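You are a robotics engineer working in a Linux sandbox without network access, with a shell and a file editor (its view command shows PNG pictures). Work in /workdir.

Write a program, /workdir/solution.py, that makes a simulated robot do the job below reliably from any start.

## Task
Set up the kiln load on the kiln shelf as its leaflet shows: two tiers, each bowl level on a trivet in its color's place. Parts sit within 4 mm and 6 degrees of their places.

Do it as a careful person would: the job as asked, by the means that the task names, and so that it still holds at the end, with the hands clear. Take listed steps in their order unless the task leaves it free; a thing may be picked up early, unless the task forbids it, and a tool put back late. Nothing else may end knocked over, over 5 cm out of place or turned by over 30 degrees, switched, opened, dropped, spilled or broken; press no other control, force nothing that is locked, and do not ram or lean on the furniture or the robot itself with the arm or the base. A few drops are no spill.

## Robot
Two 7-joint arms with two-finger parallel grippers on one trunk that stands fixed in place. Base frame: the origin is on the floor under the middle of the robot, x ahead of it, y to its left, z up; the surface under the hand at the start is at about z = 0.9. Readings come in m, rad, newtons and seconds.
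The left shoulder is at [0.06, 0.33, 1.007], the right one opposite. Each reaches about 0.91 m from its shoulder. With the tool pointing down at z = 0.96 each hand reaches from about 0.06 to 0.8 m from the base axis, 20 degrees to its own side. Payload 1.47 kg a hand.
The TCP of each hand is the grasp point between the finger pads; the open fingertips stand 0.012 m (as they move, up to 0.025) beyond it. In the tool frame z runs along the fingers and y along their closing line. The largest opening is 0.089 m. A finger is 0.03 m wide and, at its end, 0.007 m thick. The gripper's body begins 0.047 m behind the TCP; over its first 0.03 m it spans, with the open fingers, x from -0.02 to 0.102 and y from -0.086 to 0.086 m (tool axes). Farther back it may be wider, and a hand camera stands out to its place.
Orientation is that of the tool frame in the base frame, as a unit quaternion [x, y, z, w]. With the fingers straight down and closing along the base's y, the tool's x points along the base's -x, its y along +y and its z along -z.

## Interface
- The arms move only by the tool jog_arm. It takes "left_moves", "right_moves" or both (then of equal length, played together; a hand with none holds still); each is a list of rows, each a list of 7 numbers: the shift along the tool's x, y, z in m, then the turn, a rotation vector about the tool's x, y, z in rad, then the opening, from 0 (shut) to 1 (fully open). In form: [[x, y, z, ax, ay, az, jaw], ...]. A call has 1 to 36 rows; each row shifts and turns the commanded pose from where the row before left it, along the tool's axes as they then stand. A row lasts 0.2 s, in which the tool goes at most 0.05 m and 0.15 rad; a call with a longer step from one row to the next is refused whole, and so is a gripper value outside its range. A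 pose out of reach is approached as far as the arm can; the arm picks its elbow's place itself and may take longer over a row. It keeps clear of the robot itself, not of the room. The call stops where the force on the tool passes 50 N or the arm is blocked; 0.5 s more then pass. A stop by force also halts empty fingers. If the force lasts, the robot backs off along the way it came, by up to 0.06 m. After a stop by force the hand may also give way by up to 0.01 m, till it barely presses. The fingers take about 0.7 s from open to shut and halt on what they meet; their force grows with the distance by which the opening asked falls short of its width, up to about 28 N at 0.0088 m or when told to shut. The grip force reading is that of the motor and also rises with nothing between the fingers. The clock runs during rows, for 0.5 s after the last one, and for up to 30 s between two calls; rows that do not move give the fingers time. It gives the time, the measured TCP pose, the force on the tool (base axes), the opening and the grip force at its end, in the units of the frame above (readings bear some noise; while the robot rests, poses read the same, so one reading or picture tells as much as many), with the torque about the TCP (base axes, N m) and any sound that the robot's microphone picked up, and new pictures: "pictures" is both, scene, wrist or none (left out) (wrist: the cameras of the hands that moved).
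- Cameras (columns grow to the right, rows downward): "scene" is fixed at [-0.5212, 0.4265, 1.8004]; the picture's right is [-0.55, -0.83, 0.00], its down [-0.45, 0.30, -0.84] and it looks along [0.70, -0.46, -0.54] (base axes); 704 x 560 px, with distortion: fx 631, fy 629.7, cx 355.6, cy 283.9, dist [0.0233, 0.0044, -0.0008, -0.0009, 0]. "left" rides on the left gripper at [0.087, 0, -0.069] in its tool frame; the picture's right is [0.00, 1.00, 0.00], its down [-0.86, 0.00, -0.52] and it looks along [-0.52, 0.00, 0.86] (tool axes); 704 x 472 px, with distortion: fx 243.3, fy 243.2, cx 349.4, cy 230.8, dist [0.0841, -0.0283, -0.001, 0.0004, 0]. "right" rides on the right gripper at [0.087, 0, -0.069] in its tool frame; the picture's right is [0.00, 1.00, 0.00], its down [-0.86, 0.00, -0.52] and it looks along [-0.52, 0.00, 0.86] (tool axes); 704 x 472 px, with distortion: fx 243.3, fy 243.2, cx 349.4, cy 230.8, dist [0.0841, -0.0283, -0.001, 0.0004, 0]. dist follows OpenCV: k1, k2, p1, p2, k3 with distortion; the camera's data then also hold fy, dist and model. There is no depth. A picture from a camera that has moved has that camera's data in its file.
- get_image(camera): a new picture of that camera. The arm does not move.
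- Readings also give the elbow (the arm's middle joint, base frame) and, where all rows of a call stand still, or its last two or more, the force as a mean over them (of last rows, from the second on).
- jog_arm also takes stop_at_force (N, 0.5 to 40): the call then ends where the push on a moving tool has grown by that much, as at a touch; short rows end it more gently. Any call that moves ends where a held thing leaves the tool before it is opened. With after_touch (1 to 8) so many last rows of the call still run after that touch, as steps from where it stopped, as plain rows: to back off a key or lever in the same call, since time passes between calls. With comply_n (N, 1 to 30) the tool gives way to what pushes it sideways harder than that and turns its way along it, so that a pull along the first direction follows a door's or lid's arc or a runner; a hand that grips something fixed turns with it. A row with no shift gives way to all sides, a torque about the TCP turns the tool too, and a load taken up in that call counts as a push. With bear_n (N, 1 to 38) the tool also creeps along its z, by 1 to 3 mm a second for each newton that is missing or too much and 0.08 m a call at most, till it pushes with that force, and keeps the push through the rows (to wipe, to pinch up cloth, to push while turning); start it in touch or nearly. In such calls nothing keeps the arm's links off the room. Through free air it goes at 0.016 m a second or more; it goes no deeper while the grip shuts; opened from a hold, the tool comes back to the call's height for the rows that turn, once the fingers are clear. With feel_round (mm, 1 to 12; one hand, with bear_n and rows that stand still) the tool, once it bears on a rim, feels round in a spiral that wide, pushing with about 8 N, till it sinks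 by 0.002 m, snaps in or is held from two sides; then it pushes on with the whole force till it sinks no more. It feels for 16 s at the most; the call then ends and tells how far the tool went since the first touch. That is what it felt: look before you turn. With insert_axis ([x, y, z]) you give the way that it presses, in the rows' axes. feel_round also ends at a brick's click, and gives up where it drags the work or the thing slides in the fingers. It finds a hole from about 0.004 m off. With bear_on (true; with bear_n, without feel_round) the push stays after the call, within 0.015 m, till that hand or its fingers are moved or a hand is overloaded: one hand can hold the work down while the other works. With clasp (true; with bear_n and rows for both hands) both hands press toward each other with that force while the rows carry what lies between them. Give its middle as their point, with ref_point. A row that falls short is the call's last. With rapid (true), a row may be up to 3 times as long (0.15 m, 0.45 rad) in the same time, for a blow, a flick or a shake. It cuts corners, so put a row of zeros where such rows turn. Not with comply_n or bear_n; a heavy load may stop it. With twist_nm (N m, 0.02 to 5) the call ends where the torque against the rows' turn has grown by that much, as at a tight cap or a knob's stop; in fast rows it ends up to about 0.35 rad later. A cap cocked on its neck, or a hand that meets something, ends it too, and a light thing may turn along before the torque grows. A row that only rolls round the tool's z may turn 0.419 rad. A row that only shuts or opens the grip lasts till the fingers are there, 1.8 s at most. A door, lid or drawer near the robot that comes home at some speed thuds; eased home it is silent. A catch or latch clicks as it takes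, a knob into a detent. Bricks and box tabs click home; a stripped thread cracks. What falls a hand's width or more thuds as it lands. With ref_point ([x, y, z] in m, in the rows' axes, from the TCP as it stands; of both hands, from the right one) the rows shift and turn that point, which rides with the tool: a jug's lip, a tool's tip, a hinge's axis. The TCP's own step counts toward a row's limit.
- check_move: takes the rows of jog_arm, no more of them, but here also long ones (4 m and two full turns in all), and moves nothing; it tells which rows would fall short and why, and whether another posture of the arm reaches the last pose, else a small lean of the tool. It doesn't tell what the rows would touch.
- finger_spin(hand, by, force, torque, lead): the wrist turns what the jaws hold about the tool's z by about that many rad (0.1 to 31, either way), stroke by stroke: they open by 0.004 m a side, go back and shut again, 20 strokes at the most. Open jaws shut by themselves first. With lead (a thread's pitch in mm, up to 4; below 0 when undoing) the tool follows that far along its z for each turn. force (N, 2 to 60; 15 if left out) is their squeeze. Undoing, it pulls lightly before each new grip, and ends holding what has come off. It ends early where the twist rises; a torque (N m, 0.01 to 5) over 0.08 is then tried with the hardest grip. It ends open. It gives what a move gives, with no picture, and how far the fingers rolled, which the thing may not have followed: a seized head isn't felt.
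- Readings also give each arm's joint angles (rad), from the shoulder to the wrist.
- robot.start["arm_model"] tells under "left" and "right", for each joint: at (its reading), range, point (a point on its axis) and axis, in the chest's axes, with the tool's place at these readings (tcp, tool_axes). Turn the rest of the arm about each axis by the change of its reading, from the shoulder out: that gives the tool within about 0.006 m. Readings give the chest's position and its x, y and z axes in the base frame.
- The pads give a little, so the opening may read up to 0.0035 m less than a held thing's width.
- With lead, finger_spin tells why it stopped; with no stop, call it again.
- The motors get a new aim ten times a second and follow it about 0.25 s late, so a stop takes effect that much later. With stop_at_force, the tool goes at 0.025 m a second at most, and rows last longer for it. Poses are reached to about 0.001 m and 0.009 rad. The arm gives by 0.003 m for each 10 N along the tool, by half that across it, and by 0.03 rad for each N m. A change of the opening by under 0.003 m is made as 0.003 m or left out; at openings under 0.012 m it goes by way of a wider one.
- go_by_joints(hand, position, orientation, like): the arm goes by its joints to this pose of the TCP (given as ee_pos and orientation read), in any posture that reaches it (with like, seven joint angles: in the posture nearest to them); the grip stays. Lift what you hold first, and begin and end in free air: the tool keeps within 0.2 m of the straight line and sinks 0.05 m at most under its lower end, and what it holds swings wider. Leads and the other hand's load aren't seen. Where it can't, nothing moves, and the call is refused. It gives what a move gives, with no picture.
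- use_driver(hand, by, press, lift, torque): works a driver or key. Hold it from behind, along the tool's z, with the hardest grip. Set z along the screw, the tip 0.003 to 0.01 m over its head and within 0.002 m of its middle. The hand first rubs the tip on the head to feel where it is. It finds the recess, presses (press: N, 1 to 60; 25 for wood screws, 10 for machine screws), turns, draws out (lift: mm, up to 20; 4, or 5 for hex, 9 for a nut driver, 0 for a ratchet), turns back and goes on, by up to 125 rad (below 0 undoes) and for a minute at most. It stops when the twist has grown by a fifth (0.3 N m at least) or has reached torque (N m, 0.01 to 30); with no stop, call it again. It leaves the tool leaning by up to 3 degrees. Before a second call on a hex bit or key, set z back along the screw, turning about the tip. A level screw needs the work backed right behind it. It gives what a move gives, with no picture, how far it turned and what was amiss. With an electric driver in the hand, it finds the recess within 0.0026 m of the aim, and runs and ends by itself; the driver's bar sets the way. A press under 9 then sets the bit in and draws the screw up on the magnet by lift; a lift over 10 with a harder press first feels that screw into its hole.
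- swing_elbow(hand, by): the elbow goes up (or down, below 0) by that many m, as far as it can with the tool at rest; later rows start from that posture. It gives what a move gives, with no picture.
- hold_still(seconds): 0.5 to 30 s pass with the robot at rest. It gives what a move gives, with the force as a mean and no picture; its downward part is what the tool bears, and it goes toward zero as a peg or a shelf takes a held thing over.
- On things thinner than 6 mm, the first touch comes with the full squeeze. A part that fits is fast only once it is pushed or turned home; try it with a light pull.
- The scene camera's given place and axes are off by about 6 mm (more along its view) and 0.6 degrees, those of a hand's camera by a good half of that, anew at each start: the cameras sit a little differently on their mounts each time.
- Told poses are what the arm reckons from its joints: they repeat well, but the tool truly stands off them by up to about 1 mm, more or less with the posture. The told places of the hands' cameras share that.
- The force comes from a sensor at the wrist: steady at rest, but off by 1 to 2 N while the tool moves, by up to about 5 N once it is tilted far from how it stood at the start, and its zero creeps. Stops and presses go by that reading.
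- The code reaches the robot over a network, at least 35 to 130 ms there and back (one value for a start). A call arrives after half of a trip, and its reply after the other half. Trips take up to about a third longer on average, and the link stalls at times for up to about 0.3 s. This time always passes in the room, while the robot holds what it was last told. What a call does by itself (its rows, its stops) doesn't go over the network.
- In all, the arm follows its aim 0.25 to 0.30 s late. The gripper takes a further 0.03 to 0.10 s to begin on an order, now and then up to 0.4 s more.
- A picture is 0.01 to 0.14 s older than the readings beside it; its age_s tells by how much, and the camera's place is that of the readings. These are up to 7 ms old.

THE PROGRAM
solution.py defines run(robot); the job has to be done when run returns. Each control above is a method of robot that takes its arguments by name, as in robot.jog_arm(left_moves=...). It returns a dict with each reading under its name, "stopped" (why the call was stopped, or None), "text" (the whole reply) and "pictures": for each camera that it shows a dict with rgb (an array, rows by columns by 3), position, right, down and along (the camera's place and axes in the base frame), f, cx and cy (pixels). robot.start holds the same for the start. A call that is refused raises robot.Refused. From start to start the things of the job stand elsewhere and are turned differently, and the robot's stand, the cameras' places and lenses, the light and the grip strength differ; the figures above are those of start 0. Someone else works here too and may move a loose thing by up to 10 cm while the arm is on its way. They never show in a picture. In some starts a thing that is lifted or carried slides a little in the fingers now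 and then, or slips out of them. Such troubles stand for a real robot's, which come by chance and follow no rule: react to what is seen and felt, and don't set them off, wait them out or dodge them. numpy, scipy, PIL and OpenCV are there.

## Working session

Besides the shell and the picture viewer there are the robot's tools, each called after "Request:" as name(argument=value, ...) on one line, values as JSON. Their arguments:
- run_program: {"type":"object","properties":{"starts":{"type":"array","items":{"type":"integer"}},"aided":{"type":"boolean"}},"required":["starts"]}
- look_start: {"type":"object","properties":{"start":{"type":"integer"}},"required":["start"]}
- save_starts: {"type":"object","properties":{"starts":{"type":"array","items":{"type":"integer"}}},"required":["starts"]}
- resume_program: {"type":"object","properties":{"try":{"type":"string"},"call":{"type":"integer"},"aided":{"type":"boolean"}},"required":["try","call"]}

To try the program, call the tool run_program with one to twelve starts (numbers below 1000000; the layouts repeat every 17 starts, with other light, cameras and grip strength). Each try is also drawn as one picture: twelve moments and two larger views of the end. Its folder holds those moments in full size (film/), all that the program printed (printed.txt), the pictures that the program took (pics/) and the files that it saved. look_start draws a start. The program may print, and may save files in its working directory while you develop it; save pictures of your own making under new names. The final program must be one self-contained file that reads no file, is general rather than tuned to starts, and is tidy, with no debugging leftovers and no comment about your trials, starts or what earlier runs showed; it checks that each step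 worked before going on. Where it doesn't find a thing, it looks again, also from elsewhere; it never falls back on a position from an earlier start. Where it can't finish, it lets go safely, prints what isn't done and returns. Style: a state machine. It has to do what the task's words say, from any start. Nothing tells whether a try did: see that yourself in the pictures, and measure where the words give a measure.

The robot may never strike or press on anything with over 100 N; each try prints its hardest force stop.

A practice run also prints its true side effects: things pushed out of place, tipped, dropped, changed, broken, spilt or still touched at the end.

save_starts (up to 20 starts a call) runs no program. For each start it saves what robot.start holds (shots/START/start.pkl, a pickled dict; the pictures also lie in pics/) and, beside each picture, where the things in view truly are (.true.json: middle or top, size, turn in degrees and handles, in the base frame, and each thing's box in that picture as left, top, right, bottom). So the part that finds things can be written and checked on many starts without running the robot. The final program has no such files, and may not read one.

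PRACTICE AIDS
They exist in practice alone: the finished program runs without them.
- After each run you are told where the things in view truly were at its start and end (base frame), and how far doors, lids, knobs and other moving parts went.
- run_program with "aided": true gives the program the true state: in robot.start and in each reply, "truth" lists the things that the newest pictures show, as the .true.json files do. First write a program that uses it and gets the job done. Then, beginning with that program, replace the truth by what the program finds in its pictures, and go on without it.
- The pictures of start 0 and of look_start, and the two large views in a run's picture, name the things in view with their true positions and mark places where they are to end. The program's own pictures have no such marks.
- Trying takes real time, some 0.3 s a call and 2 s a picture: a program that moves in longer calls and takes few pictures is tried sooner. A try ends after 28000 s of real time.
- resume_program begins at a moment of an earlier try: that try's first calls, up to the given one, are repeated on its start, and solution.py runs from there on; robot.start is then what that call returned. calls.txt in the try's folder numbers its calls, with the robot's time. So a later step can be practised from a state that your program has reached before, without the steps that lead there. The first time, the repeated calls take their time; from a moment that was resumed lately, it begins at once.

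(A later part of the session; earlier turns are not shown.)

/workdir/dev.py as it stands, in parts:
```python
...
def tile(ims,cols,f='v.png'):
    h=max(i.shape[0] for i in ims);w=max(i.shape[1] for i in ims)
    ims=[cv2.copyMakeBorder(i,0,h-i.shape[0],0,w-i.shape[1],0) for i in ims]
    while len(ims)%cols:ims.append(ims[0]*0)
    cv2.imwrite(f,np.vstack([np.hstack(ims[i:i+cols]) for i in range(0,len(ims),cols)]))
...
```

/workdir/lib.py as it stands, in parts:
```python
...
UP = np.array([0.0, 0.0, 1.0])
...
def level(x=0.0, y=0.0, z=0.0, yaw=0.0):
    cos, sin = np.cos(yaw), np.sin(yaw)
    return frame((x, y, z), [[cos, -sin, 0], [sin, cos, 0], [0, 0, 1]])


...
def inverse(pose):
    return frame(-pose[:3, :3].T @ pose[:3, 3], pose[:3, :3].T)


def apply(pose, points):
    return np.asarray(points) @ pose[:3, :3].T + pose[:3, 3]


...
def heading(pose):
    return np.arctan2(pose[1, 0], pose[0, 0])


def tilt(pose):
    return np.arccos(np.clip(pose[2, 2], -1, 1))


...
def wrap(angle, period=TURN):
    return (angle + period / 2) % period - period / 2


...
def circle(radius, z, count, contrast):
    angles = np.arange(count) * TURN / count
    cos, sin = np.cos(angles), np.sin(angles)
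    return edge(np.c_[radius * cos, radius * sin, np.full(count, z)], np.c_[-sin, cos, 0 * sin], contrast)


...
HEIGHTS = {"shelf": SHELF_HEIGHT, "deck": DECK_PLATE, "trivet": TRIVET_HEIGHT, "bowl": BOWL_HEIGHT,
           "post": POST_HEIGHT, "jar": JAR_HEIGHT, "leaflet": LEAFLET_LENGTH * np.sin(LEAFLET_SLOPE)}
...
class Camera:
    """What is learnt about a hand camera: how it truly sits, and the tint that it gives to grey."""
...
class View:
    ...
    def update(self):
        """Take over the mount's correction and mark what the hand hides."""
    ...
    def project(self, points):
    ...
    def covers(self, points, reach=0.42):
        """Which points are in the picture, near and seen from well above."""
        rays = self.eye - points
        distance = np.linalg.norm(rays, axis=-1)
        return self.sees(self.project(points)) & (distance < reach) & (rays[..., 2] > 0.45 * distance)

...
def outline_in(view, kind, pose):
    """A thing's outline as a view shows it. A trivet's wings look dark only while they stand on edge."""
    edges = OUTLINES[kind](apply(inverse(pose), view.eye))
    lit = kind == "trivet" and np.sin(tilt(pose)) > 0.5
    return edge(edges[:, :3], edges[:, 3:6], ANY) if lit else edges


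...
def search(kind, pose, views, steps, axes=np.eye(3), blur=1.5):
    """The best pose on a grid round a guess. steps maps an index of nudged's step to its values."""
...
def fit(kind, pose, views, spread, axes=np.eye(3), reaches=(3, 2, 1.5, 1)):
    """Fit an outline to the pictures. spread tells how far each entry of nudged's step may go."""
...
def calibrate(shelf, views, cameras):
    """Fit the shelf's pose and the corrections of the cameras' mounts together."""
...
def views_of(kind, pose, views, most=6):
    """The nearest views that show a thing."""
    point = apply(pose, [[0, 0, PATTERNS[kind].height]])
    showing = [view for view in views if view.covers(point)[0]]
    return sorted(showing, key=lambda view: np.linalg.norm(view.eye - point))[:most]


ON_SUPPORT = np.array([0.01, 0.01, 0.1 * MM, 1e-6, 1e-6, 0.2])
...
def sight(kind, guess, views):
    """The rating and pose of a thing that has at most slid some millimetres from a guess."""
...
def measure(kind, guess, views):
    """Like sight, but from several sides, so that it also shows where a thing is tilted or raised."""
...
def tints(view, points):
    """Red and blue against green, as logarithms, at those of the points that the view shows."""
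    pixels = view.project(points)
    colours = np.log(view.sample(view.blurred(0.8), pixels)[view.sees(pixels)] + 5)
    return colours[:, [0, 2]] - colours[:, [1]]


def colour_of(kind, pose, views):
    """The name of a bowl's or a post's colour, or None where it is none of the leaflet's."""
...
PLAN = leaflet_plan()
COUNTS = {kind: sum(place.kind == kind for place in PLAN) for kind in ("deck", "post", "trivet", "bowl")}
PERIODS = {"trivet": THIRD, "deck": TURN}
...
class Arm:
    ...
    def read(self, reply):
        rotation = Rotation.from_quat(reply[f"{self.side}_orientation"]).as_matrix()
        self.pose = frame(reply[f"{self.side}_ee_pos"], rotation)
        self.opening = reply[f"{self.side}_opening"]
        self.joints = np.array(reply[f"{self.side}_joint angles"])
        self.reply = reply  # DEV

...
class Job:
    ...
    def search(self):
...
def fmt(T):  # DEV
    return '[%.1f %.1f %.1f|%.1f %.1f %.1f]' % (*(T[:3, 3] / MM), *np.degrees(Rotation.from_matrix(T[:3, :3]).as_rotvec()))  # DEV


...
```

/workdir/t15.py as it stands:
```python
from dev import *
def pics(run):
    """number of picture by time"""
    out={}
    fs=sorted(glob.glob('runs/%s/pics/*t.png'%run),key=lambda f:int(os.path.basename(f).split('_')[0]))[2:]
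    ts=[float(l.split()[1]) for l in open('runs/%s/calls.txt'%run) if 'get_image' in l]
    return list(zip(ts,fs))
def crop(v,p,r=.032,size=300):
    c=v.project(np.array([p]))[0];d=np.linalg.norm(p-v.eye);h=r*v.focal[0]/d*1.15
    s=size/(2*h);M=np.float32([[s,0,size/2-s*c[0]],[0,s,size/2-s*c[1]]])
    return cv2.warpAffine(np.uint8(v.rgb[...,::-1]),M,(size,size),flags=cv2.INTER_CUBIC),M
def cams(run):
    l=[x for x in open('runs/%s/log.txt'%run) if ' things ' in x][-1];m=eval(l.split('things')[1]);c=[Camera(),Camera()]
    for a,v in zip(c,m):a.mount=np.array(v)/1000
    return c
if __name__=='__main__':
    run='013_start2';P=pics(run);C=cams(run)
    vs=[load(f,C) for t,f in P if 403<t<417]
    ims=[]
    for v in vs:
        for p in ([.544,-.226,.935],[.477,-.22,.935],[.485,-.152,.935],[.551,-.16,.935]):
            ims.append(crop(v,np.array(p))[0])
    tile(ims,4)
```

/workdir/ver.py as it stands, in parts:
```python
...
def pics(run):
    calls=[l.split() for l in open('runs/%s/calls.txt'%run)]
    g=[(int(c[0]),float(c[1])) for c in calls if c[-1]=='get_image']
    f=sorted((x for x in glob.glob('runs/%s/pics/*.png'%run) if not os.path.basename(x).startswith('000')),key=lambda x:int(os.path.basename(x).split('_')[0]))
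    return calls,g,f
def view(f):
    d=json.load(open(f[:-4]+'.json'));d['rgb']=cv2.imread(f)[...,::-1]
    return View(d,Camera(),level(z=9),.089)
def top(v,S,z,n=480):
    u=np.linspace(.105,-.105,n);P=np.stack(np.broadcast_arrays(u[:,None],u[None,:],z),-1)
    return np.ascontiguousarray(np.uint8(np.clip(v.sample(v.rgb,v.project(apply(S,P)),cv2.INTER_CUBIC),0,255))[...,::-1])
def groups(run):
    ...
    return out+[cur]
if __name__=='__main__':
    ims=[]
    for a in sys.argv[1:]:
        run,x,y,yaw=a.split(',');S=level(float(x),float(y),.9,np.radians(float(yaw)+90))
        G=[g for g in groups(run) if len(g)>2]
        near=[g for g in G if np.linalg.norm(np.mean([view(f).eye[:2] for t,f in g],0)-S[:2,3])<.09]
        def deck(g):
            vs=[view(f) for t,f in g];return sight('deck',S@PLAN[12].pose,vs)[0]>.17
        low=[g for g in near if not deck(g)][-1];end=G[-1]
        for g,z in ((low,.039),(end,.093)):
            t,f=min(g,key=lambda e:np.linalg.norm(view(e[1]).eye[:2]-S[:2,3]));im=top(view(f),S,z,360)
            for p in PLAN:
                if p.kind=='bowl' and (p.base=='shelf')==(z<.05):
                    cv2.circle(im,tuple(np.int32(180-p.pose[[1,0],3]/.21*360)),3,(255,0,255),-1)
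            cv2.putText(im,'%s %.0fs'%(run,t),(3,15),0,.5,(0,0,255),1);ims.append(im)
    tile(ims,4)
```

View /workdir/v.png

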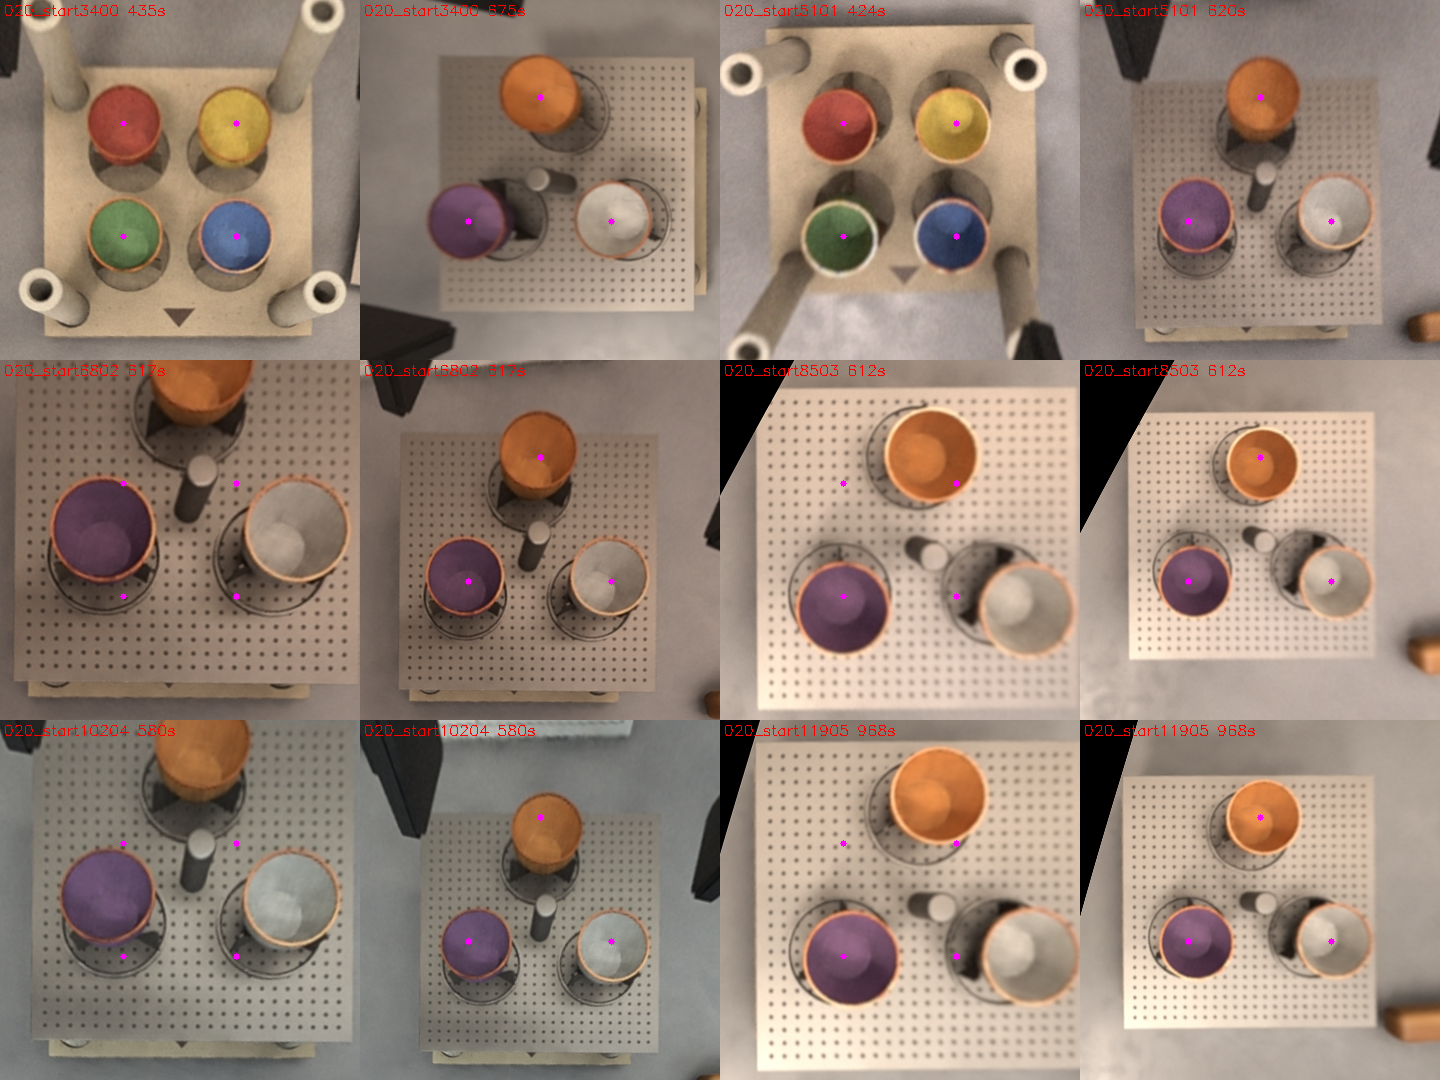

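```bash
cd /workdir && python - <<'E'
s=open('ver.py').read()
i=s.index("if __name__")
s=s[:i]+'''if __name__=='__main__':
    ims=[]
    for a in sys.argv[1:]:
        run,x,y,yaw=a.split(',');S=level(float(x),float(y),.9,np.radians(float(yaw)+90))
        G=[g for g in groups(run) if len(g)>2]
        near=[g for g in G if np.linalg.norm(np.mean([view(f).eye[:2] for t,f in g],0)-S[:2,3])<.11]
        def lower(g):
            vs=[view(f) for t,f in g];return colour_of('bowl',S@PLAN[4].pose,vs)=='red' or np.median(np.vstack([tints(v,apply(S@PLAN[4].pose,[[0,0,.014]])) for v in vs])[:,0])>.55 and np.median(np.vstack([tints(v,apply(S@PLAN[7].pose,[[0,0,.014]])) for v in vs])[:,1])>.05
        low=[g for g in near if lower(g)][-1];end=G[-1]
        cams={'left':Camera(),'right':Camera()}
        def views(g):
            vs=[view(f) for t,f in g]
            for v,(t,f) in zip(vs,g):v.camera=cams[f.split('_')[-1][:-4]];v.update()
            return vs
        f=pics(run)[2][:21];sv=views([(0,x) for x in f]);S2=calibrate(S,views_of('shelf',S,sv,30),list(cams.values()));S2=calibrate(S2,views_of('shelf',S,sv,30),list(cams.values()))
        txt=[]
        for g,z in ((low,.039),(end,.093)):
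            vs=views(g);B=fit('shelf',S2,vs,ON_SUPPORT) if z<.05 else measure('deck',S2@PLAN[12].pose,vs)[1]
            for p in PLAN:
                if p.kind in('bowl','post') and (p.base=='shelf')==(z<.05):
                    r,q=measure(p.kind,B@p.pose,vs);o=inverse(B@p.pose)@q;txt.append('%.1f/%.0f(%.2f)'%(np.linalg.norm(o[:3,3])*1e3,np.degrees(tilt(q)),r))
            k=int(np.argmin([np.linalg.norm(v.eye[:2]-S[:2,3]) for v in vs]));im=top(vs[k],S2,z,360)
            for p in PLAN:
                if p.kind=='bowl' and (p.base=='shelf')==(z<.05):
                    cv2.circle(im,tuple(np.int32(180-p.pose[[1,0],3]/.21*360)),3,(255,0,255),-1)
            cv2.putText(im,'%s %.0fs'%(run,g[k][0]),(3,15),0,.5,(0,0,255),1);ims.append(im)
        print(run,*txt)
    tile(ims,4)
'''
open('ver.py','w').write(s)
open('tru.py','w').write('''"""tru.py < text: offsets of the listed parts from their places"""
import sys,re
from lib import *
for l in sys.stdin:
    if ':' not in l:continue
    T=[(n.strip().replace('enamel ',''),np.array(eval(c)),np.radians(float(y)+90)) for n,c,y in re.findall(r'([a-z ]+) middle (\\[.*?\\]), turned (\\S+) deg',l)]
    S=next(level(c[0],c[1],.9,y) for n,c,y in T if 'shelf' in n);base={'shelf':S,'deck':S@PLAN[12].pose};ws=[];wy=[];wz=[]
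    for n,c,y in T:
        k=n.split()[-1]
        if k not in COUNTS or n=='trivet':continue
        if k=='trivet':c[:2]-=.0063*np.array([np.cos(y),np.sin(y)])
        G=[base[p.base]@p.pose for p in PLAN if p.kind==k and (k!='bowl' or p.name==n)]
        mid=lambda g:g[:3,3]+UP*(.02 if k=='deck' else HEIGHTS[k]/2)
        g=min(G,key=lambda g:np.linalg.norm(mid(g)-c));ws.append((round(np.linalg.norm((mid(g)-c)[:2])*1e3,1),n));wz.append(round(abs(mid(g)-c)[2]*1e3,1))
        if k in PERIODS:wy.append(round(abs(np.degrees(wrap(y-heading(g),PERIODS[k])))))
    print(l.split(':')[0],len(ws),'parts; worst shift',max(ws),'height',max(wz),'turn',max(wy))
''')
E
python ver.py 020_start3400,.437,-.004,-82 020_start5101,.543,-.105,-93 020_start6802,.514,-.19,-96 020_start8503,.415,-.195,-90 020_start10204,.415,-.095,-90 020_start11905,.51,-.062,-90
python tru.py <<'E'
3400: kiln shelf middle [0.437, -0.004, 0.907], turned -82.0 degrees; kiln post middle [0.376, -0.087, 0.936], turned 161.0 degrees; kiln post middle [0.356, 0.057, 0.936], turned 133.0 degrees; kiln post middle [0.518, -0.065, 0.936], turned -172.0 degrees; steel deck middle [0.437, -0.004, 0.975], turned -82.0 degrees; yellow enamel bowl middle [0.474, -0.032, 0.929], turned 13.0 degrees; wing trivet middle [0.406, 0.028, 0.975], turned 158.0 degrees; wing trivet middle [0.415, -0.041, 0.921], turned -82.0 degrees; blue enamel bowl middle [0.409, -0.042, 0.929], turned -60.0 degrees; wing trivet middle [0.425, -0.047, 0.975], turned -81.0 degrees; orange enamel bowl middle [0.486, 0.004, 0.983], turned -147.0 degrees; wing trivet middle [0.471, -0.028, 0.921], turned 39.0 degrees; purple enamel bowl middle [0.407, 0.034, 0.983], turned -84.0 degrees; wing trivet middle [0.484, -0.002, 0.975], turned 158.0 degrees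; white enamel bowl middle [0.42, -0.049, 0.983], turned -44.0 degrees
5101: kiln shelf middle [0.543, -0.105, 0.907], turned -93.0 degrees; kiln post middle [0.474, -0.031, 0.936], turned -147.0 degrees; kiln post middle [0.611, -0.181, 0.936], turned 145.0 degrees; kiln post middle [0.468, -0.173, 0.936], turned -175.0 degrees; steel deck middle [0.544, -0.106, 0.975], turned -93.0 degrees; wing trivet middle [0.571, -0.134, 0.921], turned 27.0 degrees; wing trivet middle [0.588, -0.104, 0.975], turned 27.0 degrees; yellow enamel bowl middle [0.574, -0.141, 0.929], turned 33.0 degrees; wing trivet middle [0.529, -0.064, 0.975], turned -92.0 degrees; wing trivet middle [0.515, -0.151, 0.975], turned 148.0 degrees; blue enamel bowl middle [0.509, -0.136, 0.929], turned 93.0 degrees; orange enamel bowl middle [0.591, -0.108, 0.983], turned 25.0 degrees; purple enamel bowl middle [0.522, -0.063, 0.983], turned -125.0 degrees; wing trivet middle [0.514, -0.137, 0.921], turned -93.0 degrees; white enamel bowl middle [0.519, -0.146, 0.983], turned -141.0 degrees
6802: kiln shelf middle [0.514, -0.19, 0.907], turned -96.0 degrees; kiln post middle [0.435, -0.254, 0.936], turned 28.0 degrees; kiln post middle [0.451, -0.11, 0.936], turned -61.0 degrees; kiln post middle [0.579, -0.269, 0.936], turned 134.0 degrees; steel deck middle [0.515, -0.191, 0.975], turned -96.0 degrees; yellow enamel bowl middle [0.542, -0.225, 0.929], turned 80.0 degrees; wing trivet middle [0.548, -0.226, 0.921], turned -97.0 degrees; wing trivet middle [0.569, -0.197, 0.975], turned -95.0 degrees; blue enamel bowl middle [0.478, -0.219, 0.929], turned 35.0 degrees; wing trivet middle [0.475, -0.213, 0.921], turned 23.0 degrees; orange enamel bowl middle [0.562, -0.195, 0.983], turned -11.0 degrees; wing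 trivet middle [0.483, -0.233, 0.975], turned 144.0 degrees; purple enamel bowl middle [0.496, -0.147, 0.983], turned 62.0 degrees; wing trivet middle [0.494, -0.141, 0.975], turned 23.0 degrees; white enamel bowl middle [0.487, -0.228, 0.983], turned -107.0 degrees
8503: kiln shelf middle [0.415, -0.195, 0.907], turned -90.0 degrees; kiln post middle [0.343, -0.267, 0.936], turned 11.0 degrees; kiln post middle [0.344, -0.123, 0.936], turned -14.0 degrees; kiln post middle [0.486, -0.266, 0.936], turned 120.0 degrees; steel deck middle [0.415, -0.196, 0.975], turned -90.0 degrees; wing trivet middle [0.445, -0.168, 0.921], turned 150.0 degrees; wing trivet middle [0.389, -0.162, 0.921], turned -90.0 degrees; yellow enamel bowl middle [0.447, -0.229, 0.929], turned 119.0 degrees; wing trivet middle [0.446, -0.234, 0.921], turned 150.0 degrees; wing trivet middle [0.398, -0.238, 0.975], turned -90.0 degrees; blue enamel bowl middle [0.382, -0.228, 0.929], turned -178.0 degrees; wing trivet middle [0.461, -0.2, 0.975], turned 150.0 degrees; orange enamel bowl middle [0.462, -0.195, 0.983], turned 90.0 degrees; wing trivet middle [0.388, -0.159, 0.975], turned 151.0 degrees; purple enamel bowl middle [0.39, -0.154, 0.983], turned 70.0 degrees; wing trivet middle [0.38, -0.223, 0.921], turned 30.0 degrees
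10204: kiln shelf middle [0.415, -0.095, 0.907], turned -90.0 degrees; kiln post middle [0.343, -0.168, 0.936], turned -100.0 degrees; kiln post middle [0.487, -0.167, 0.936], turned 64.0 degrees; kiln post middle [0.343, -0.024, 0.936], turned 134.0 degrees; kiln post middle [0.487, -0.023, 0.936], turned 127.0 degrees; steel deck middle [0.415, -0.095, 0.975], turned -90.0 degrees; wing trivet middle [0.389, -0.062, 0.921], turned -90.0 degrees; wing trivet middle [0.46, -0.1, 0.975], turned 150.0 degrees; yellow enamel bowl middle [0.448, -0.128, 0.929], turned -16.0 degrees; wing trivet middle [0.387, -0.141, 0.975], turned 151.0 degrees; wing trivet middle [0.388, -0.129, 0.921], turned -90.0 degrees; blue enamel bowl middle [0.383, -0.128, 0.929], turned -96.0 degrees; wing trivet middle [0.396, -0.056, 0.976], turned -91.0 degrees; orange enamel bowl middle [0.463, -0.096, 0.983], turned -156.0 degrees; purple enamel bowl middle [0.392, -0.053, 0.984], turned -57.0 degrees; wing trivet middle [0.445, -0.122, 0.921], turned 30.0 degrees
11905: kiln shelf middle [0.51, -0.062, 0.907], turned -90.0 degrees; kiln post middle [0.583, -0.133, 0.936], turned -81.0 degrees; kiln post middle [0.439, -0.134, 0.936], turned 155.0 degrees; steel deck middle [0.51, -0.062, 0.975], turned -90.0 degrees; wing trivet middle [0.556, -0.055, 0.975], turned 31.0 degrees; blue enamel bowl middle [0.478, -0.094, 0.929], turned -132.0 degrees; wing trivet middle [0.492, -0.103, 0.975], turned -90.0 degrees; orange enamel bowl middle [0.56, -0.061, 0.983], turned 91.0 degrees; wing trivet middle [0.493, -0.02, 0.975], turned -90.0 degrees; purple enamel bowl middle [0.486, -0.022, 0.983], turned 127.0 degrees; white enamel bowl middle [0.487, -0.103, 0.983], turned 30.0 degrees
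E
```

```text
020_start3400 0.6/0(0.92) 0.8/0(0.85) 0.2/0(0.93) 0.8/0(0.93) 0.9/0(0.81) 0.8/0(0.82) 0.8/0(0.83) 0.7/0(0.84) 1.0/0(0.87) 0.8/0(0.92) 0.9/0(0.88)
020_start5101 0.7/0(0.92) 1.9/0(0.87) 0.4/0(0.93) 0.2/0(0.93) 0.5/0(0.79) 1.0/0(0.77) 0.8/0(0.85) 0.4/0(0.83) 0.7/0(0.89) 0.8/0(0.93) 1.3/0(0.89)
020_start6802 0.8/0(0.92) 1.4/0(0.90) 0.4/0(0.93) 0.5/0(0.93) 0.6/0(0.80) 0.7/0(0.83) 0.8/0(0.81) 1.0/0(0.85) 0.6/0(0.92) 0.6/0(0.93) 1.1/0(0.91)
020_start8503 0.8/0(0.92) 1.2/0(0.88) 0.3/0(0.93) 0.3/0(0.93) 0.8/0(0.74) 0.9/0(0.80) 0.8/0(0.83) 0.2/0(0.80) 0.8/0(0.90) 0.9/0(0.93) 2.6/0(0.88)
020_start10204 0.1/0(0.93) 0.2/0(0.89) 0.3/0(0.93) 0.6/0(0.93) 0.3/0(0.81) 0.2/0(0.84) 0.4/0(0.86) 0.4/0(0.85) 0.7/0(0.91) 2.1/0(0.93) 0.2/0(0.91)
020_start11905 0.4/0(0.92) 2.3/0(0.87) 1.0/0(0.93) 1.0/0(0.93) 1.1/0(0.79) 1.1/0(0.81) 0.8/0(0.84) 0.7/0(0.80) 2.4/0(0.92) 1.3/0(0.93) 1.4/0(0.90)
3400 14 parts; worst shift (np.float64(2.2), 'wing trivet') height 0.7 turn 1
5101 14 parts; worst shift (np.float64(2.3), 'white bowl') height 0.7 turn 1
6802 14 parts; worst shift (np.float64(2.1), 'wing trivet') height 0.7 turn 1
8503 15 parts; worst shift (np.float64(1.6), 'wing trivet') height 0.7 turn 1
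10204 15 parts; worst shift (np.float64(2.8), 'wing trivet') height 0.7 turn 1
11905 10 parts; worst shift (np.float64(2.2), 'orange bowl') height 0.7 turn 1
```

View /workdir/v.png

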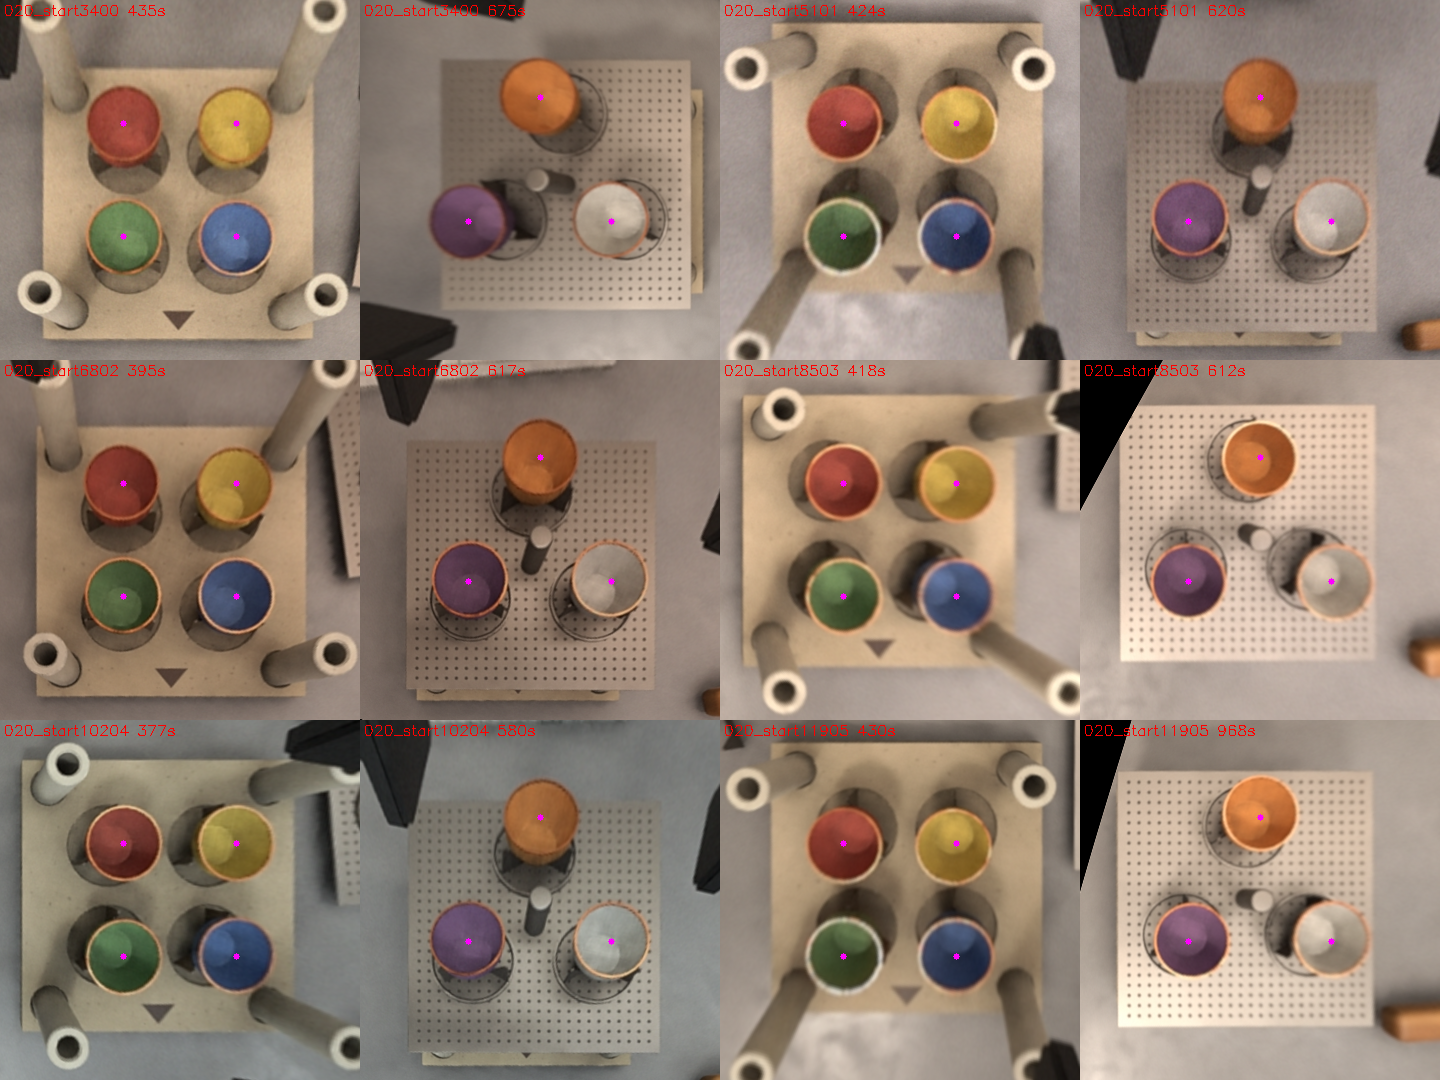

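```bash
cd /workdir && cat > ver2.py <<'E'
"""ver2.py RUN,x,y,yaw placeindex lo hi: the part at a place in each picture of a time span"""
from ver import *
from t15 import crop
run,x,y,yaw=sys.argv[1].split(',');S=level(float(x),float(y),.9,np.radians(float(yaw)+90));p=PLAN[int(sys.argv[2])];lo,hi=map(float,sys.argv[3:5])
cams={'left':Camera(),'right':Camera()}
def V(f):
    v=view(f);v.camera=cams[f.split('_')[-1][:-4]];v.update();return v
calls,g,f=pics(run);sv=[V(x) for x in f[:21]]
for _ in range(2):S=calibrate(S,views_of('shelf',S,sv,30),list(cams.values()))
ims=[]
for (k,t),x in zip(g,f):
    if lo<t<hi:
        v=V(x);B=S if p.base=='shelf' else S@PLAN[12].pose;G=B@p.pose
        if not v.covers(G[None,:3,3],.25)[0]:continue
        B=sight(p.base,B,[v])[1];G=B@p.pose
        r,q=sight(p.kind,G,[v]);im,M=crop(v,G[:3,3]+.008*UP,.04,360);ed=outline_in(v,p.kind,G)
        for u in v.project(apply(G,ed[:,:3])):cv2.circle(im,tuple(np.int32(M@np.r_[u,1])),1,(255,0,255),-1)
        cv2.putText(im,'%.0fs %.2f %s'%(t,r,fmt(inverse(G)@q)),(3,15),0,.45,(0,0,255),1);ims.append(im)
tile(ims,4)
E
python ver2.py 020_start10204,.415,-.095,-90 14 430 600
```

```text
(no output)
```

View /workdir/v.png

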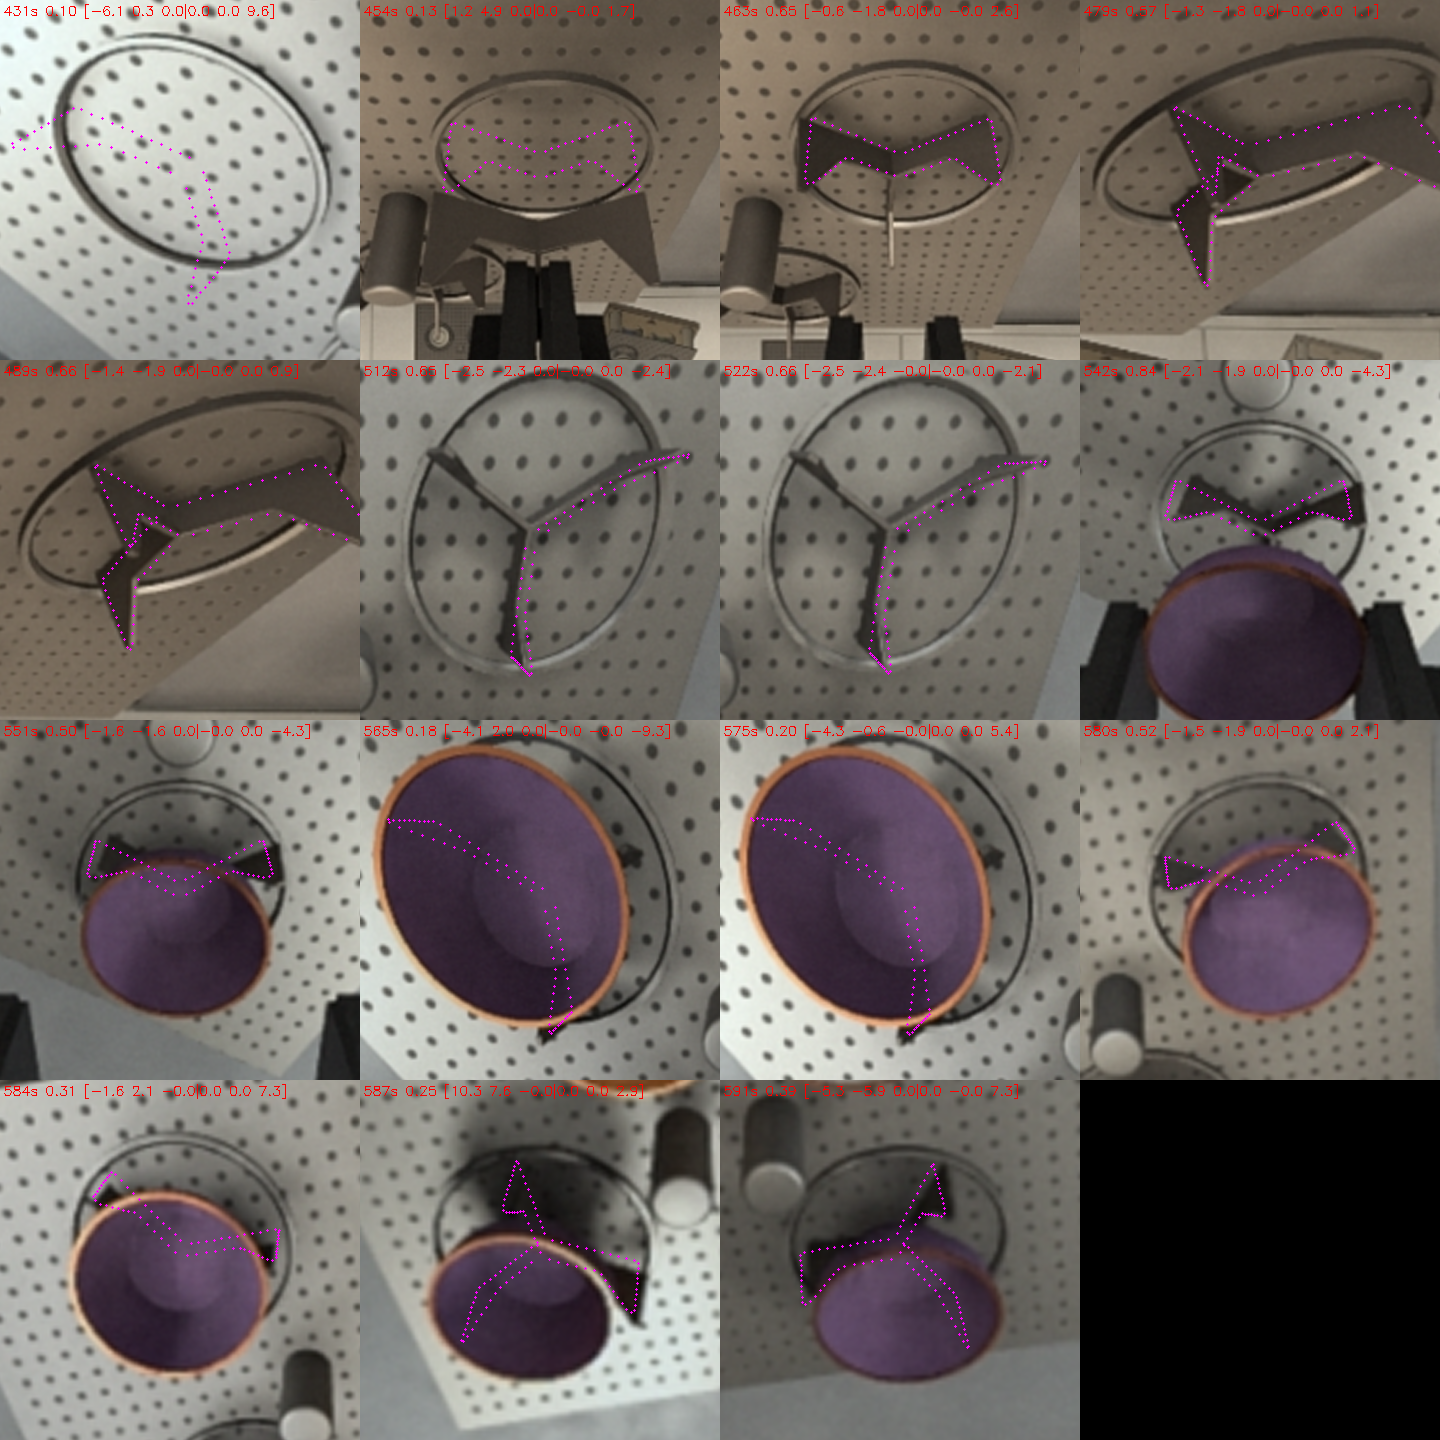

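```bash
cd /workdir && cat > st.py <<'E'
import re,glob,sys,numpy as np
rows=[]
for f in sorted(sum([glob.glob('runs/%s_start*/log.txt'%r) for r in sys.argv[1:]],[])):
    L=open(f).read().split('\n');cur=None
    for l in L:
        m=re.match(r'\s*(\d+) (\S.*?) (left|right) cost (\S+) .* pitch (\S+) (\S+)',l)
        if m:cur=dict(f=f[5:-8],t=m[1],name=m[2],arm=m[3],pitch=m[6],lines=[]);rows.append(cur)
        elif cur:cur['lines'].append(l)
out=[]
for r in rows:
    c=[l for l in r['lines'] if '  check ' in l and 'check:' not in l]
    if not c or r['name'].startswith('ASIDE'):continue
    v=list(map(float,re.search(r'\[(\S+) (\S+) (\S+)\|(\S+) (\S+) (\S+)\]',c[0]).groups()))
    k='trivet' if 'trivet' in r['name'] else r['name'].split()[-1];up=any(x in r['name'] for x in('orange','purple','white'))
    out.append((k+('^' if up else ''),np.hypot(*v[:2]),v,r))
for k in sorted({o[0] for o in out}):
    a=np.array([o[2] for o in out if o[0]==k]);d=np.hypot(a[:,0],a[:,1]);print(k,len(a),'mean',a.mean(0)[[0,1,5]].round(2),'sd',a.std(0)[[0,1,5]].round(2),'d pct',np.percentile(d,[50,90,100]).round(1))
for k,d,v,r in sorted([o for o in out if o[0].startswith('trivet')],key=lambda o:-o[1])[:6]:
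    print(r['f'],r['t'],r['name'],r['arm'],r['pitch']);print('\n'.join(l[:130] for l in r['lines'][:8]))
E
python st.py 016 017 018 019
```

```text
bowl 70 mean [-0.28  0.31  0.  ] sd [1.09 0.68 0.  ] d pct [0.9 2.  4.8]
bowl^ 38 mean [-0.8   0.19  0.  ] sd [0.88 0.56 0.  ] d pct [1.1 2.  2.9]
deck 15 mean [ 0.02  0.08 -0.01] sd [0.36 0.43 0.17] d pct [0.5 0.8 1.1]
post 64 mean [-0.24 -0.16  0.  ] sd [0.46 0.43 0.  ] d pct [0.6 1.  1.4]
trivet 82 mean [-0.08  0.06  0.08] sd [0.64 0.5  0.6 ] d pct [0.6 1.2 2.6]
trivet^ 42 mean [-0.57 -0.    0.21] sd [0.68 0.48 1.03] d pct [0.8 1.6 2.2]
017_start8 118 trivet for the red bowl right 0.00
  126   hover 0.83 [-0.3 0.5 0.0|-0.0 0.0 0.8] T[[0.559, 0.119, 0.91], 0]
  130   shut 1.5 0.58 [0.1 0.6 0.0|0.1 0.2 1.3] T[[0.559, 0.119, 0.91], 0]
  132   held 1.5 0.63 [-0.0 0.0 0.0|0.0 0.0 0.0] T[[0.559, 0.119, 0.91], 0]
  132   base shelf 0.78 [-1.0 0.5 0.0|-0.0 0.0 0.0] T<1.1 -0.5 -0.2|-0.0 t0>
  138   touch True [0.6 -0.1 5.3|0.0 -0.0 -0.3] [0.1, -0.3, 0.6] T[[0.559, 0.119, 0.91], 0]
  138   held 1.5 0.43 [0.0 -0.0 0.0|0.0 0.0 0.0] T[[0.559, 0.119, 0.91], 0]
  141   base shelf 0.79 [0.3 0.1 0.0|-0.0 0.0 0.0] T<0.9 -0.6 -0.2|-0.0 t0>
  141   check 0.81 [2.6 -0.3 0.0|-0.0 0.0 -1.4] T[[0.559, 0.119, 0.91], 0]
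018_start7 696 trivet for the white bowl right 0.45
  706   hover 0.84 [0.6 -0.3 0.0|0.0 0.0 -0.1] T<-0.2 -0.8 -0.0|0.8 t0>
  710   shut 1.6 0.69 [0.5 -0.2 0.0|0.1 -0.2 0.0] T<-0.9 -0.3 -0.0|0.1 t0>
  716   held 1.6 0.85 [0.0 -0.0 -0.0|0.0 0.0 0.0] T<-1.0 -0.2 0.4|-0.4 t0>
  716   base deck 0.66 [-0.8 0.3 -0.0|0.0 -0.0 0.1] T<0.4 -1.2 -0.1|-0.2 t0>
  723   touch True [-0.2 0.7 -0.8|-0.1 -0.1 -0.3] [-0.7, 0.0, 0.5] T<-0.8 0.6 -0.8|-0.2 t0>
  726   base deck 0.67 [0.1 0.2 -0.0|0.0 -0.0 -0.0] T<0.3 -1.4 -0.1|-0.2 t0>
  726   check 0.84 [-2.0 0.8 0.0|0.0 0.0 -0.0] T<1.4 -0.2 -0.9|-0.2 t0>
019_start15 78 trivet for the red bowl right 0.00
   93   hover 0.80 [1.1 1.3 0.0|0.0 0.0 0.5] T<-1.3 -1.0 -0.0|-0.3 t0>
   97   shut 1.7 0.71 [-1.0 0.2 -0.4|-0.1 -0.1 0.6] T<-1.4 -0.5 -0.0|-0.1 t0>
  100   held 1.7 0.80 [-0.0 -0.0 0.0|0.0 0.0 0.0] T<-1.7 -1.1 -0.1|-0.6 t0>
  100   base shelf 0.88 [-1.0 -0.1 0.0|-0.0 0.0 -0.0] T<0.6 0.1 -0.0|0.1 t0>
  108   touch True [-0.2 -0.2 0.2|-0.2 0.1 -0.0] [-0.1, 0.1, 0.3] T<-1.4 -1.1 -0.0|-0.9 t0>
  110   base shelf 0.87 [0.1 -0.1 0.0|-0.0 0.0 -0.0] T<0.6 0.2 -0.0|0.1 t0>
  110   check 0.68 [-0.3 -2.0 0.0|-0.0 -0.0 -2.8] T<-1.0 0.8 -0.0|1.9 t0>
019_start8 118 trivet for the red bowl right 0.00
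  126   hover 0.82 [0.2 0.0 -0.0|-0.0 0.0 -0.1] T[[0.559, 0.119, 0.91], 0]
  130   shut 1.5 0.67 [-0.6 0.6 0.7|-0.0 -0.2 0.3] T[[0.559, 0.119, 0.91], 0]
  133   held 1.5 0.69 [0.0 -0.0 0.0|0.0 0.0 0.0] T[[0.559, 0.119, 0.91], 0]
  133   base shelf 0.77 [-1.0 0.8 0.0|-0.0 0.0 -0.0] T<1.1 -0.8 -0.1|-0.0 t0>
  140   touch True [0.8 -0.3 2.8|-0.4 -0.1 0.0] [-0.1, -0.1, 0.4] T[[0.559, 0.119, 0.91], 0]
  140   held 1.5 0.47 [-0.0 0.0 -0.5|0.0 0.0 0.0] T[[0.559, 0.119, 0.91], 0]
  142   base shelf 0.79 [0.3 -0.1 0.0|-0.0 0.0 0.0] T<0.8 -0.8 -0.1|-0.0 t0>
  142   check 0.77 [1.7 -0.9 0.0|-0.0 0.0 -0.4] T[[0.559, 0.119, 0.91], 0]
016_start1 476 trivet for the orange bowl left -0.15
  482   hover 0.80 [1.1 1.3 0.0|-0.0 -0.0 -0.7] T<-0.8 -0.8 -0.0|-0.1 t0>
  487   shut 1.7 0.75 [-0.4 0.1 -0.3|-0.3 0.0 -0.4] T<-1.2 -0.8 -0.0|0.5 t0>
  491   held 1.7 0.63 [-0.0 0.0 -0.0|0.0 0.0 0.0] T<-1.3 0.6 0.5|0.4 t0>
  491   base deck 0.83 [-0.7 0.3 0.0|-0.0 -0.0 0.1] T<1.4 0.1 0.2|-0.4 t0>
  499   touch True [-1.1 0.0 -0.4|-0.2 -0.0 -0.3] [0.0, 0.3, 0.9] T<-2.8 -0.1 -0.5|0.6 t0>
  502   base deck 0.83 [0.0 0.2 0.0|-0.0 -0.0 0.0] T<1.3 -0.1 0.2|-0.4 t0>
  502   check 0.79 [-1.8 0.5 0.0|-0.0 0.0 0.1] T<-1.2 -0.5 -0.5|0.5 t0>
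016_start6 574 trivet for the white bowl right -0.30
  579   hover 0.86 [0.9 -0.3 0.0|-0.0 0.0 0.2] T<-0.5 0.2 0.0|-0.2 t0>
  583   shut 1.6 0.85 [-0.2 0.2 -1.0|-0.2 0.1 0.1] T<-0.5 -0.0 0.0|-0.4 t0>
  588   held 1.6 0.73 [-0.0 0.0 0.0|0.0 0.0 0.0] T<-0.8 -1.6 0.2|-0.2 t0>
  588   base deck 0.83 [0.0 0.9 -0.0|0.0 0.0 0.0] T<0.7 -0.7 -0.1|-0.3 t0>
  595   touch True [-1.3 0.7 -1.0|0.1 -0.0 -0.2] [0.4, -0.6, 0.8] T<-1.9 0.1 -0.8|-0.3 t0>
  598   base deck 0.85 [0.1 -0.1 -0.0|-0.0 0.0 0.0] T<0.6 -0.6 -0.1|-0.3 t0>
  598   check 0.81 [-1.5 0.7 0.0|0.0 -0.0 0.3] T<-0.8 -1.4 -0.8|-0.6 t0>
```

```bash
cd /workdir && cat >> st.py <<'E'
print()
import collections
D=collections.defaultdict(list)
for k,d,v,r in out:
    c=[l for l in r['lines'] if '  touch ' in l][-1]
    w=list(map(float,re.search(r'\[(\S+) (\S+) (\S+)\|(\S+) (\S+) (\S+)\]',c).groups()))
    ch=[l for l in r['lines'] if '  check ' in l and 'check:' not in l][0];m=re.search(r'T<(\S+) (\S+) ',ch)
    b=[l for l in r['lines'] if '  base ' in l]
    D[k].append(w[:3]+v[:2]+[float(r['pitch'])])
for k,a in sorted(D.items()):
    a=np.array(a);print(k,'touch mean',a.mean(0)[:3].round(2),'sd',a.std(0)[:3].round(2),'corr with check',np.corrcoef(a[:,0],a[:,3])[0,1].round(2),np.corrcoef(a[:,1],a[:,4])[0,1].round(2),'d',np.percentile(np.hypot(a[:,0],a[:,1]),[50,90,100]).round(1))
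E
python st.py 016 017 018 019 | tail -7; grep -n "def lower" -A16 src/g_job.py
```

```text
bowl touch mean [-0.06  0.   -0.15] sd [0.4  0.35 0.67] corr with check 0.32 0.43 d [0.4 0.8 1.4]
bowl^ touch mean [-0.18 -0.   -0.56] sd [0.4  0.39 0.55] corr with check -0.03 0.12 d [0.5 0.9 1. ]
deck touch mean [ 0.1   0.05 -0.01] sd [0.39 0.35 0.39] corr with check 0.67 0.78 d [0.4 0.7 1. ]
post touch mean [-0.04  0.03 -0.14] sd [0.45 0.41 0.43] corr with check 0.39 0.4 d [0.5 0.8 1.8]
trivet touch mean [-0.11  0.05  0.38] sd [0.36 0.41 0.9 ] corr with check 0.66 0.64 d [0.5 0.8 1.2]
trivet^ touch mean [-0.24 -0.04 -0.4 ] sd [0.52 0.43 0.57] corr with check 0.7 0.69 d [0.6 1.  1.5]
544:    def lower(self, probe):
545-        """Lower the part, a little beside its goal, till it touches; tells how high over the goal it is then."""
546-        task, arm = self.task, self.task.arm
547-        tool = task.goal @ inverse(self.held)
548-        tool[:2, 3] += level(yaw=tool_yaw(tool))[:2, :2] @ probe
549-        if probe.any():
550-            arm.move([raised(arm.aim, 4 * MM)])
551-        for height in (0.012, 0.012) if probe.any() else (0.02, 0.013, 0.012):
552-            arm.move([arm.true_to(raised(tool, height))], pace=0.01)
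553-        arm.feel(arm.true_to(raised(tool, -10 * MM)), force=3, pace=0.8 * MM)
554-        self.note('  touch', fmt(inverse(task.goal) @ arm.pose @ self.held), arm.reply[arm.side + '_wrist_force'], self.true(arm, task.part.kind, task.goal))  # DEV
555-        if arm.pose[2, 3] > tool[2, 3] + SEATED or not self.holding():
556-            self.note_slide(arm.look())
557-        return (arm.pose @ self.held)[2, 3] - task.goal[2, 3]
558-
559-    def set_down(self):
560-        """Lower the part by touch and let go. A post or the deck first has to sink home."""
```

```bash
cd /workdir && cat > t42.py <<'E'
from ver import *
import lib
lib.LOG=sys.stdout
run='020_start10204';S=level(.415,-.095,.9,0)
cams={'left':Camera(),'right':Camera()}
def V(f):
    v=view(f);v.camera=cams[f.split('_')[-1][:-4]];v.update();return v
calls,g,f=pics(run);sv=[V(x) for x in f[:21]]
for _ in range(2):S=calibrate(S,views_of('shelf',S,sv,30),list(cams.values()))
vs=[V(x) for (k,t),x in zip(g,f) if round(t) in (463,489,522,542)]
B=measure('deck',S@PLAN[12].pose,vs)[1]
r,q=measure('trivet',B@PLAN[14].pose,vs);print(r,fmt(inverse(B@PLAN[14].pose)@q))
E
python t42.py; cat runs/020_start11905/calls.txt | awk '{print $2,$4}' | grep -c .
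```

```text
     free deck [0.45 0.45] [0.0 0.0 -0.5|0.2 0.2 0.0]
     free trivet [0.64 0.68] [0.0 -0.5 -0.4|-3.9 1.2 0.3]
0.682192427610464 [-2.5 -2.4 -0.4|-3.9 1.3 -2.1]
656
```

```bash
cd /workdir && cat > ver3.py <<'E'
"""ver3.py RUN lo hi: thumbnails of the program's pictures in a time span"""
from ver import *
calls,g,f=pics(sys.argv[1]);lo,hi=map(float,sys.argv[2:4]);ims=[]
for (k,t),x in zip(g,f):
    if lo<t<hi:
        im=cv2.resize(cv2.imread(x)[40:400,172:532],(220,220),interpolation=cv2.INTER_AREA);cv2.putText(im,'%.0f'%t,(3,15),0,.5,(0,0,255),1);ims.append(im)
tile(ims,8)
E
python ver3.py 020_start11905 440 990
```

```text
(no output)
```

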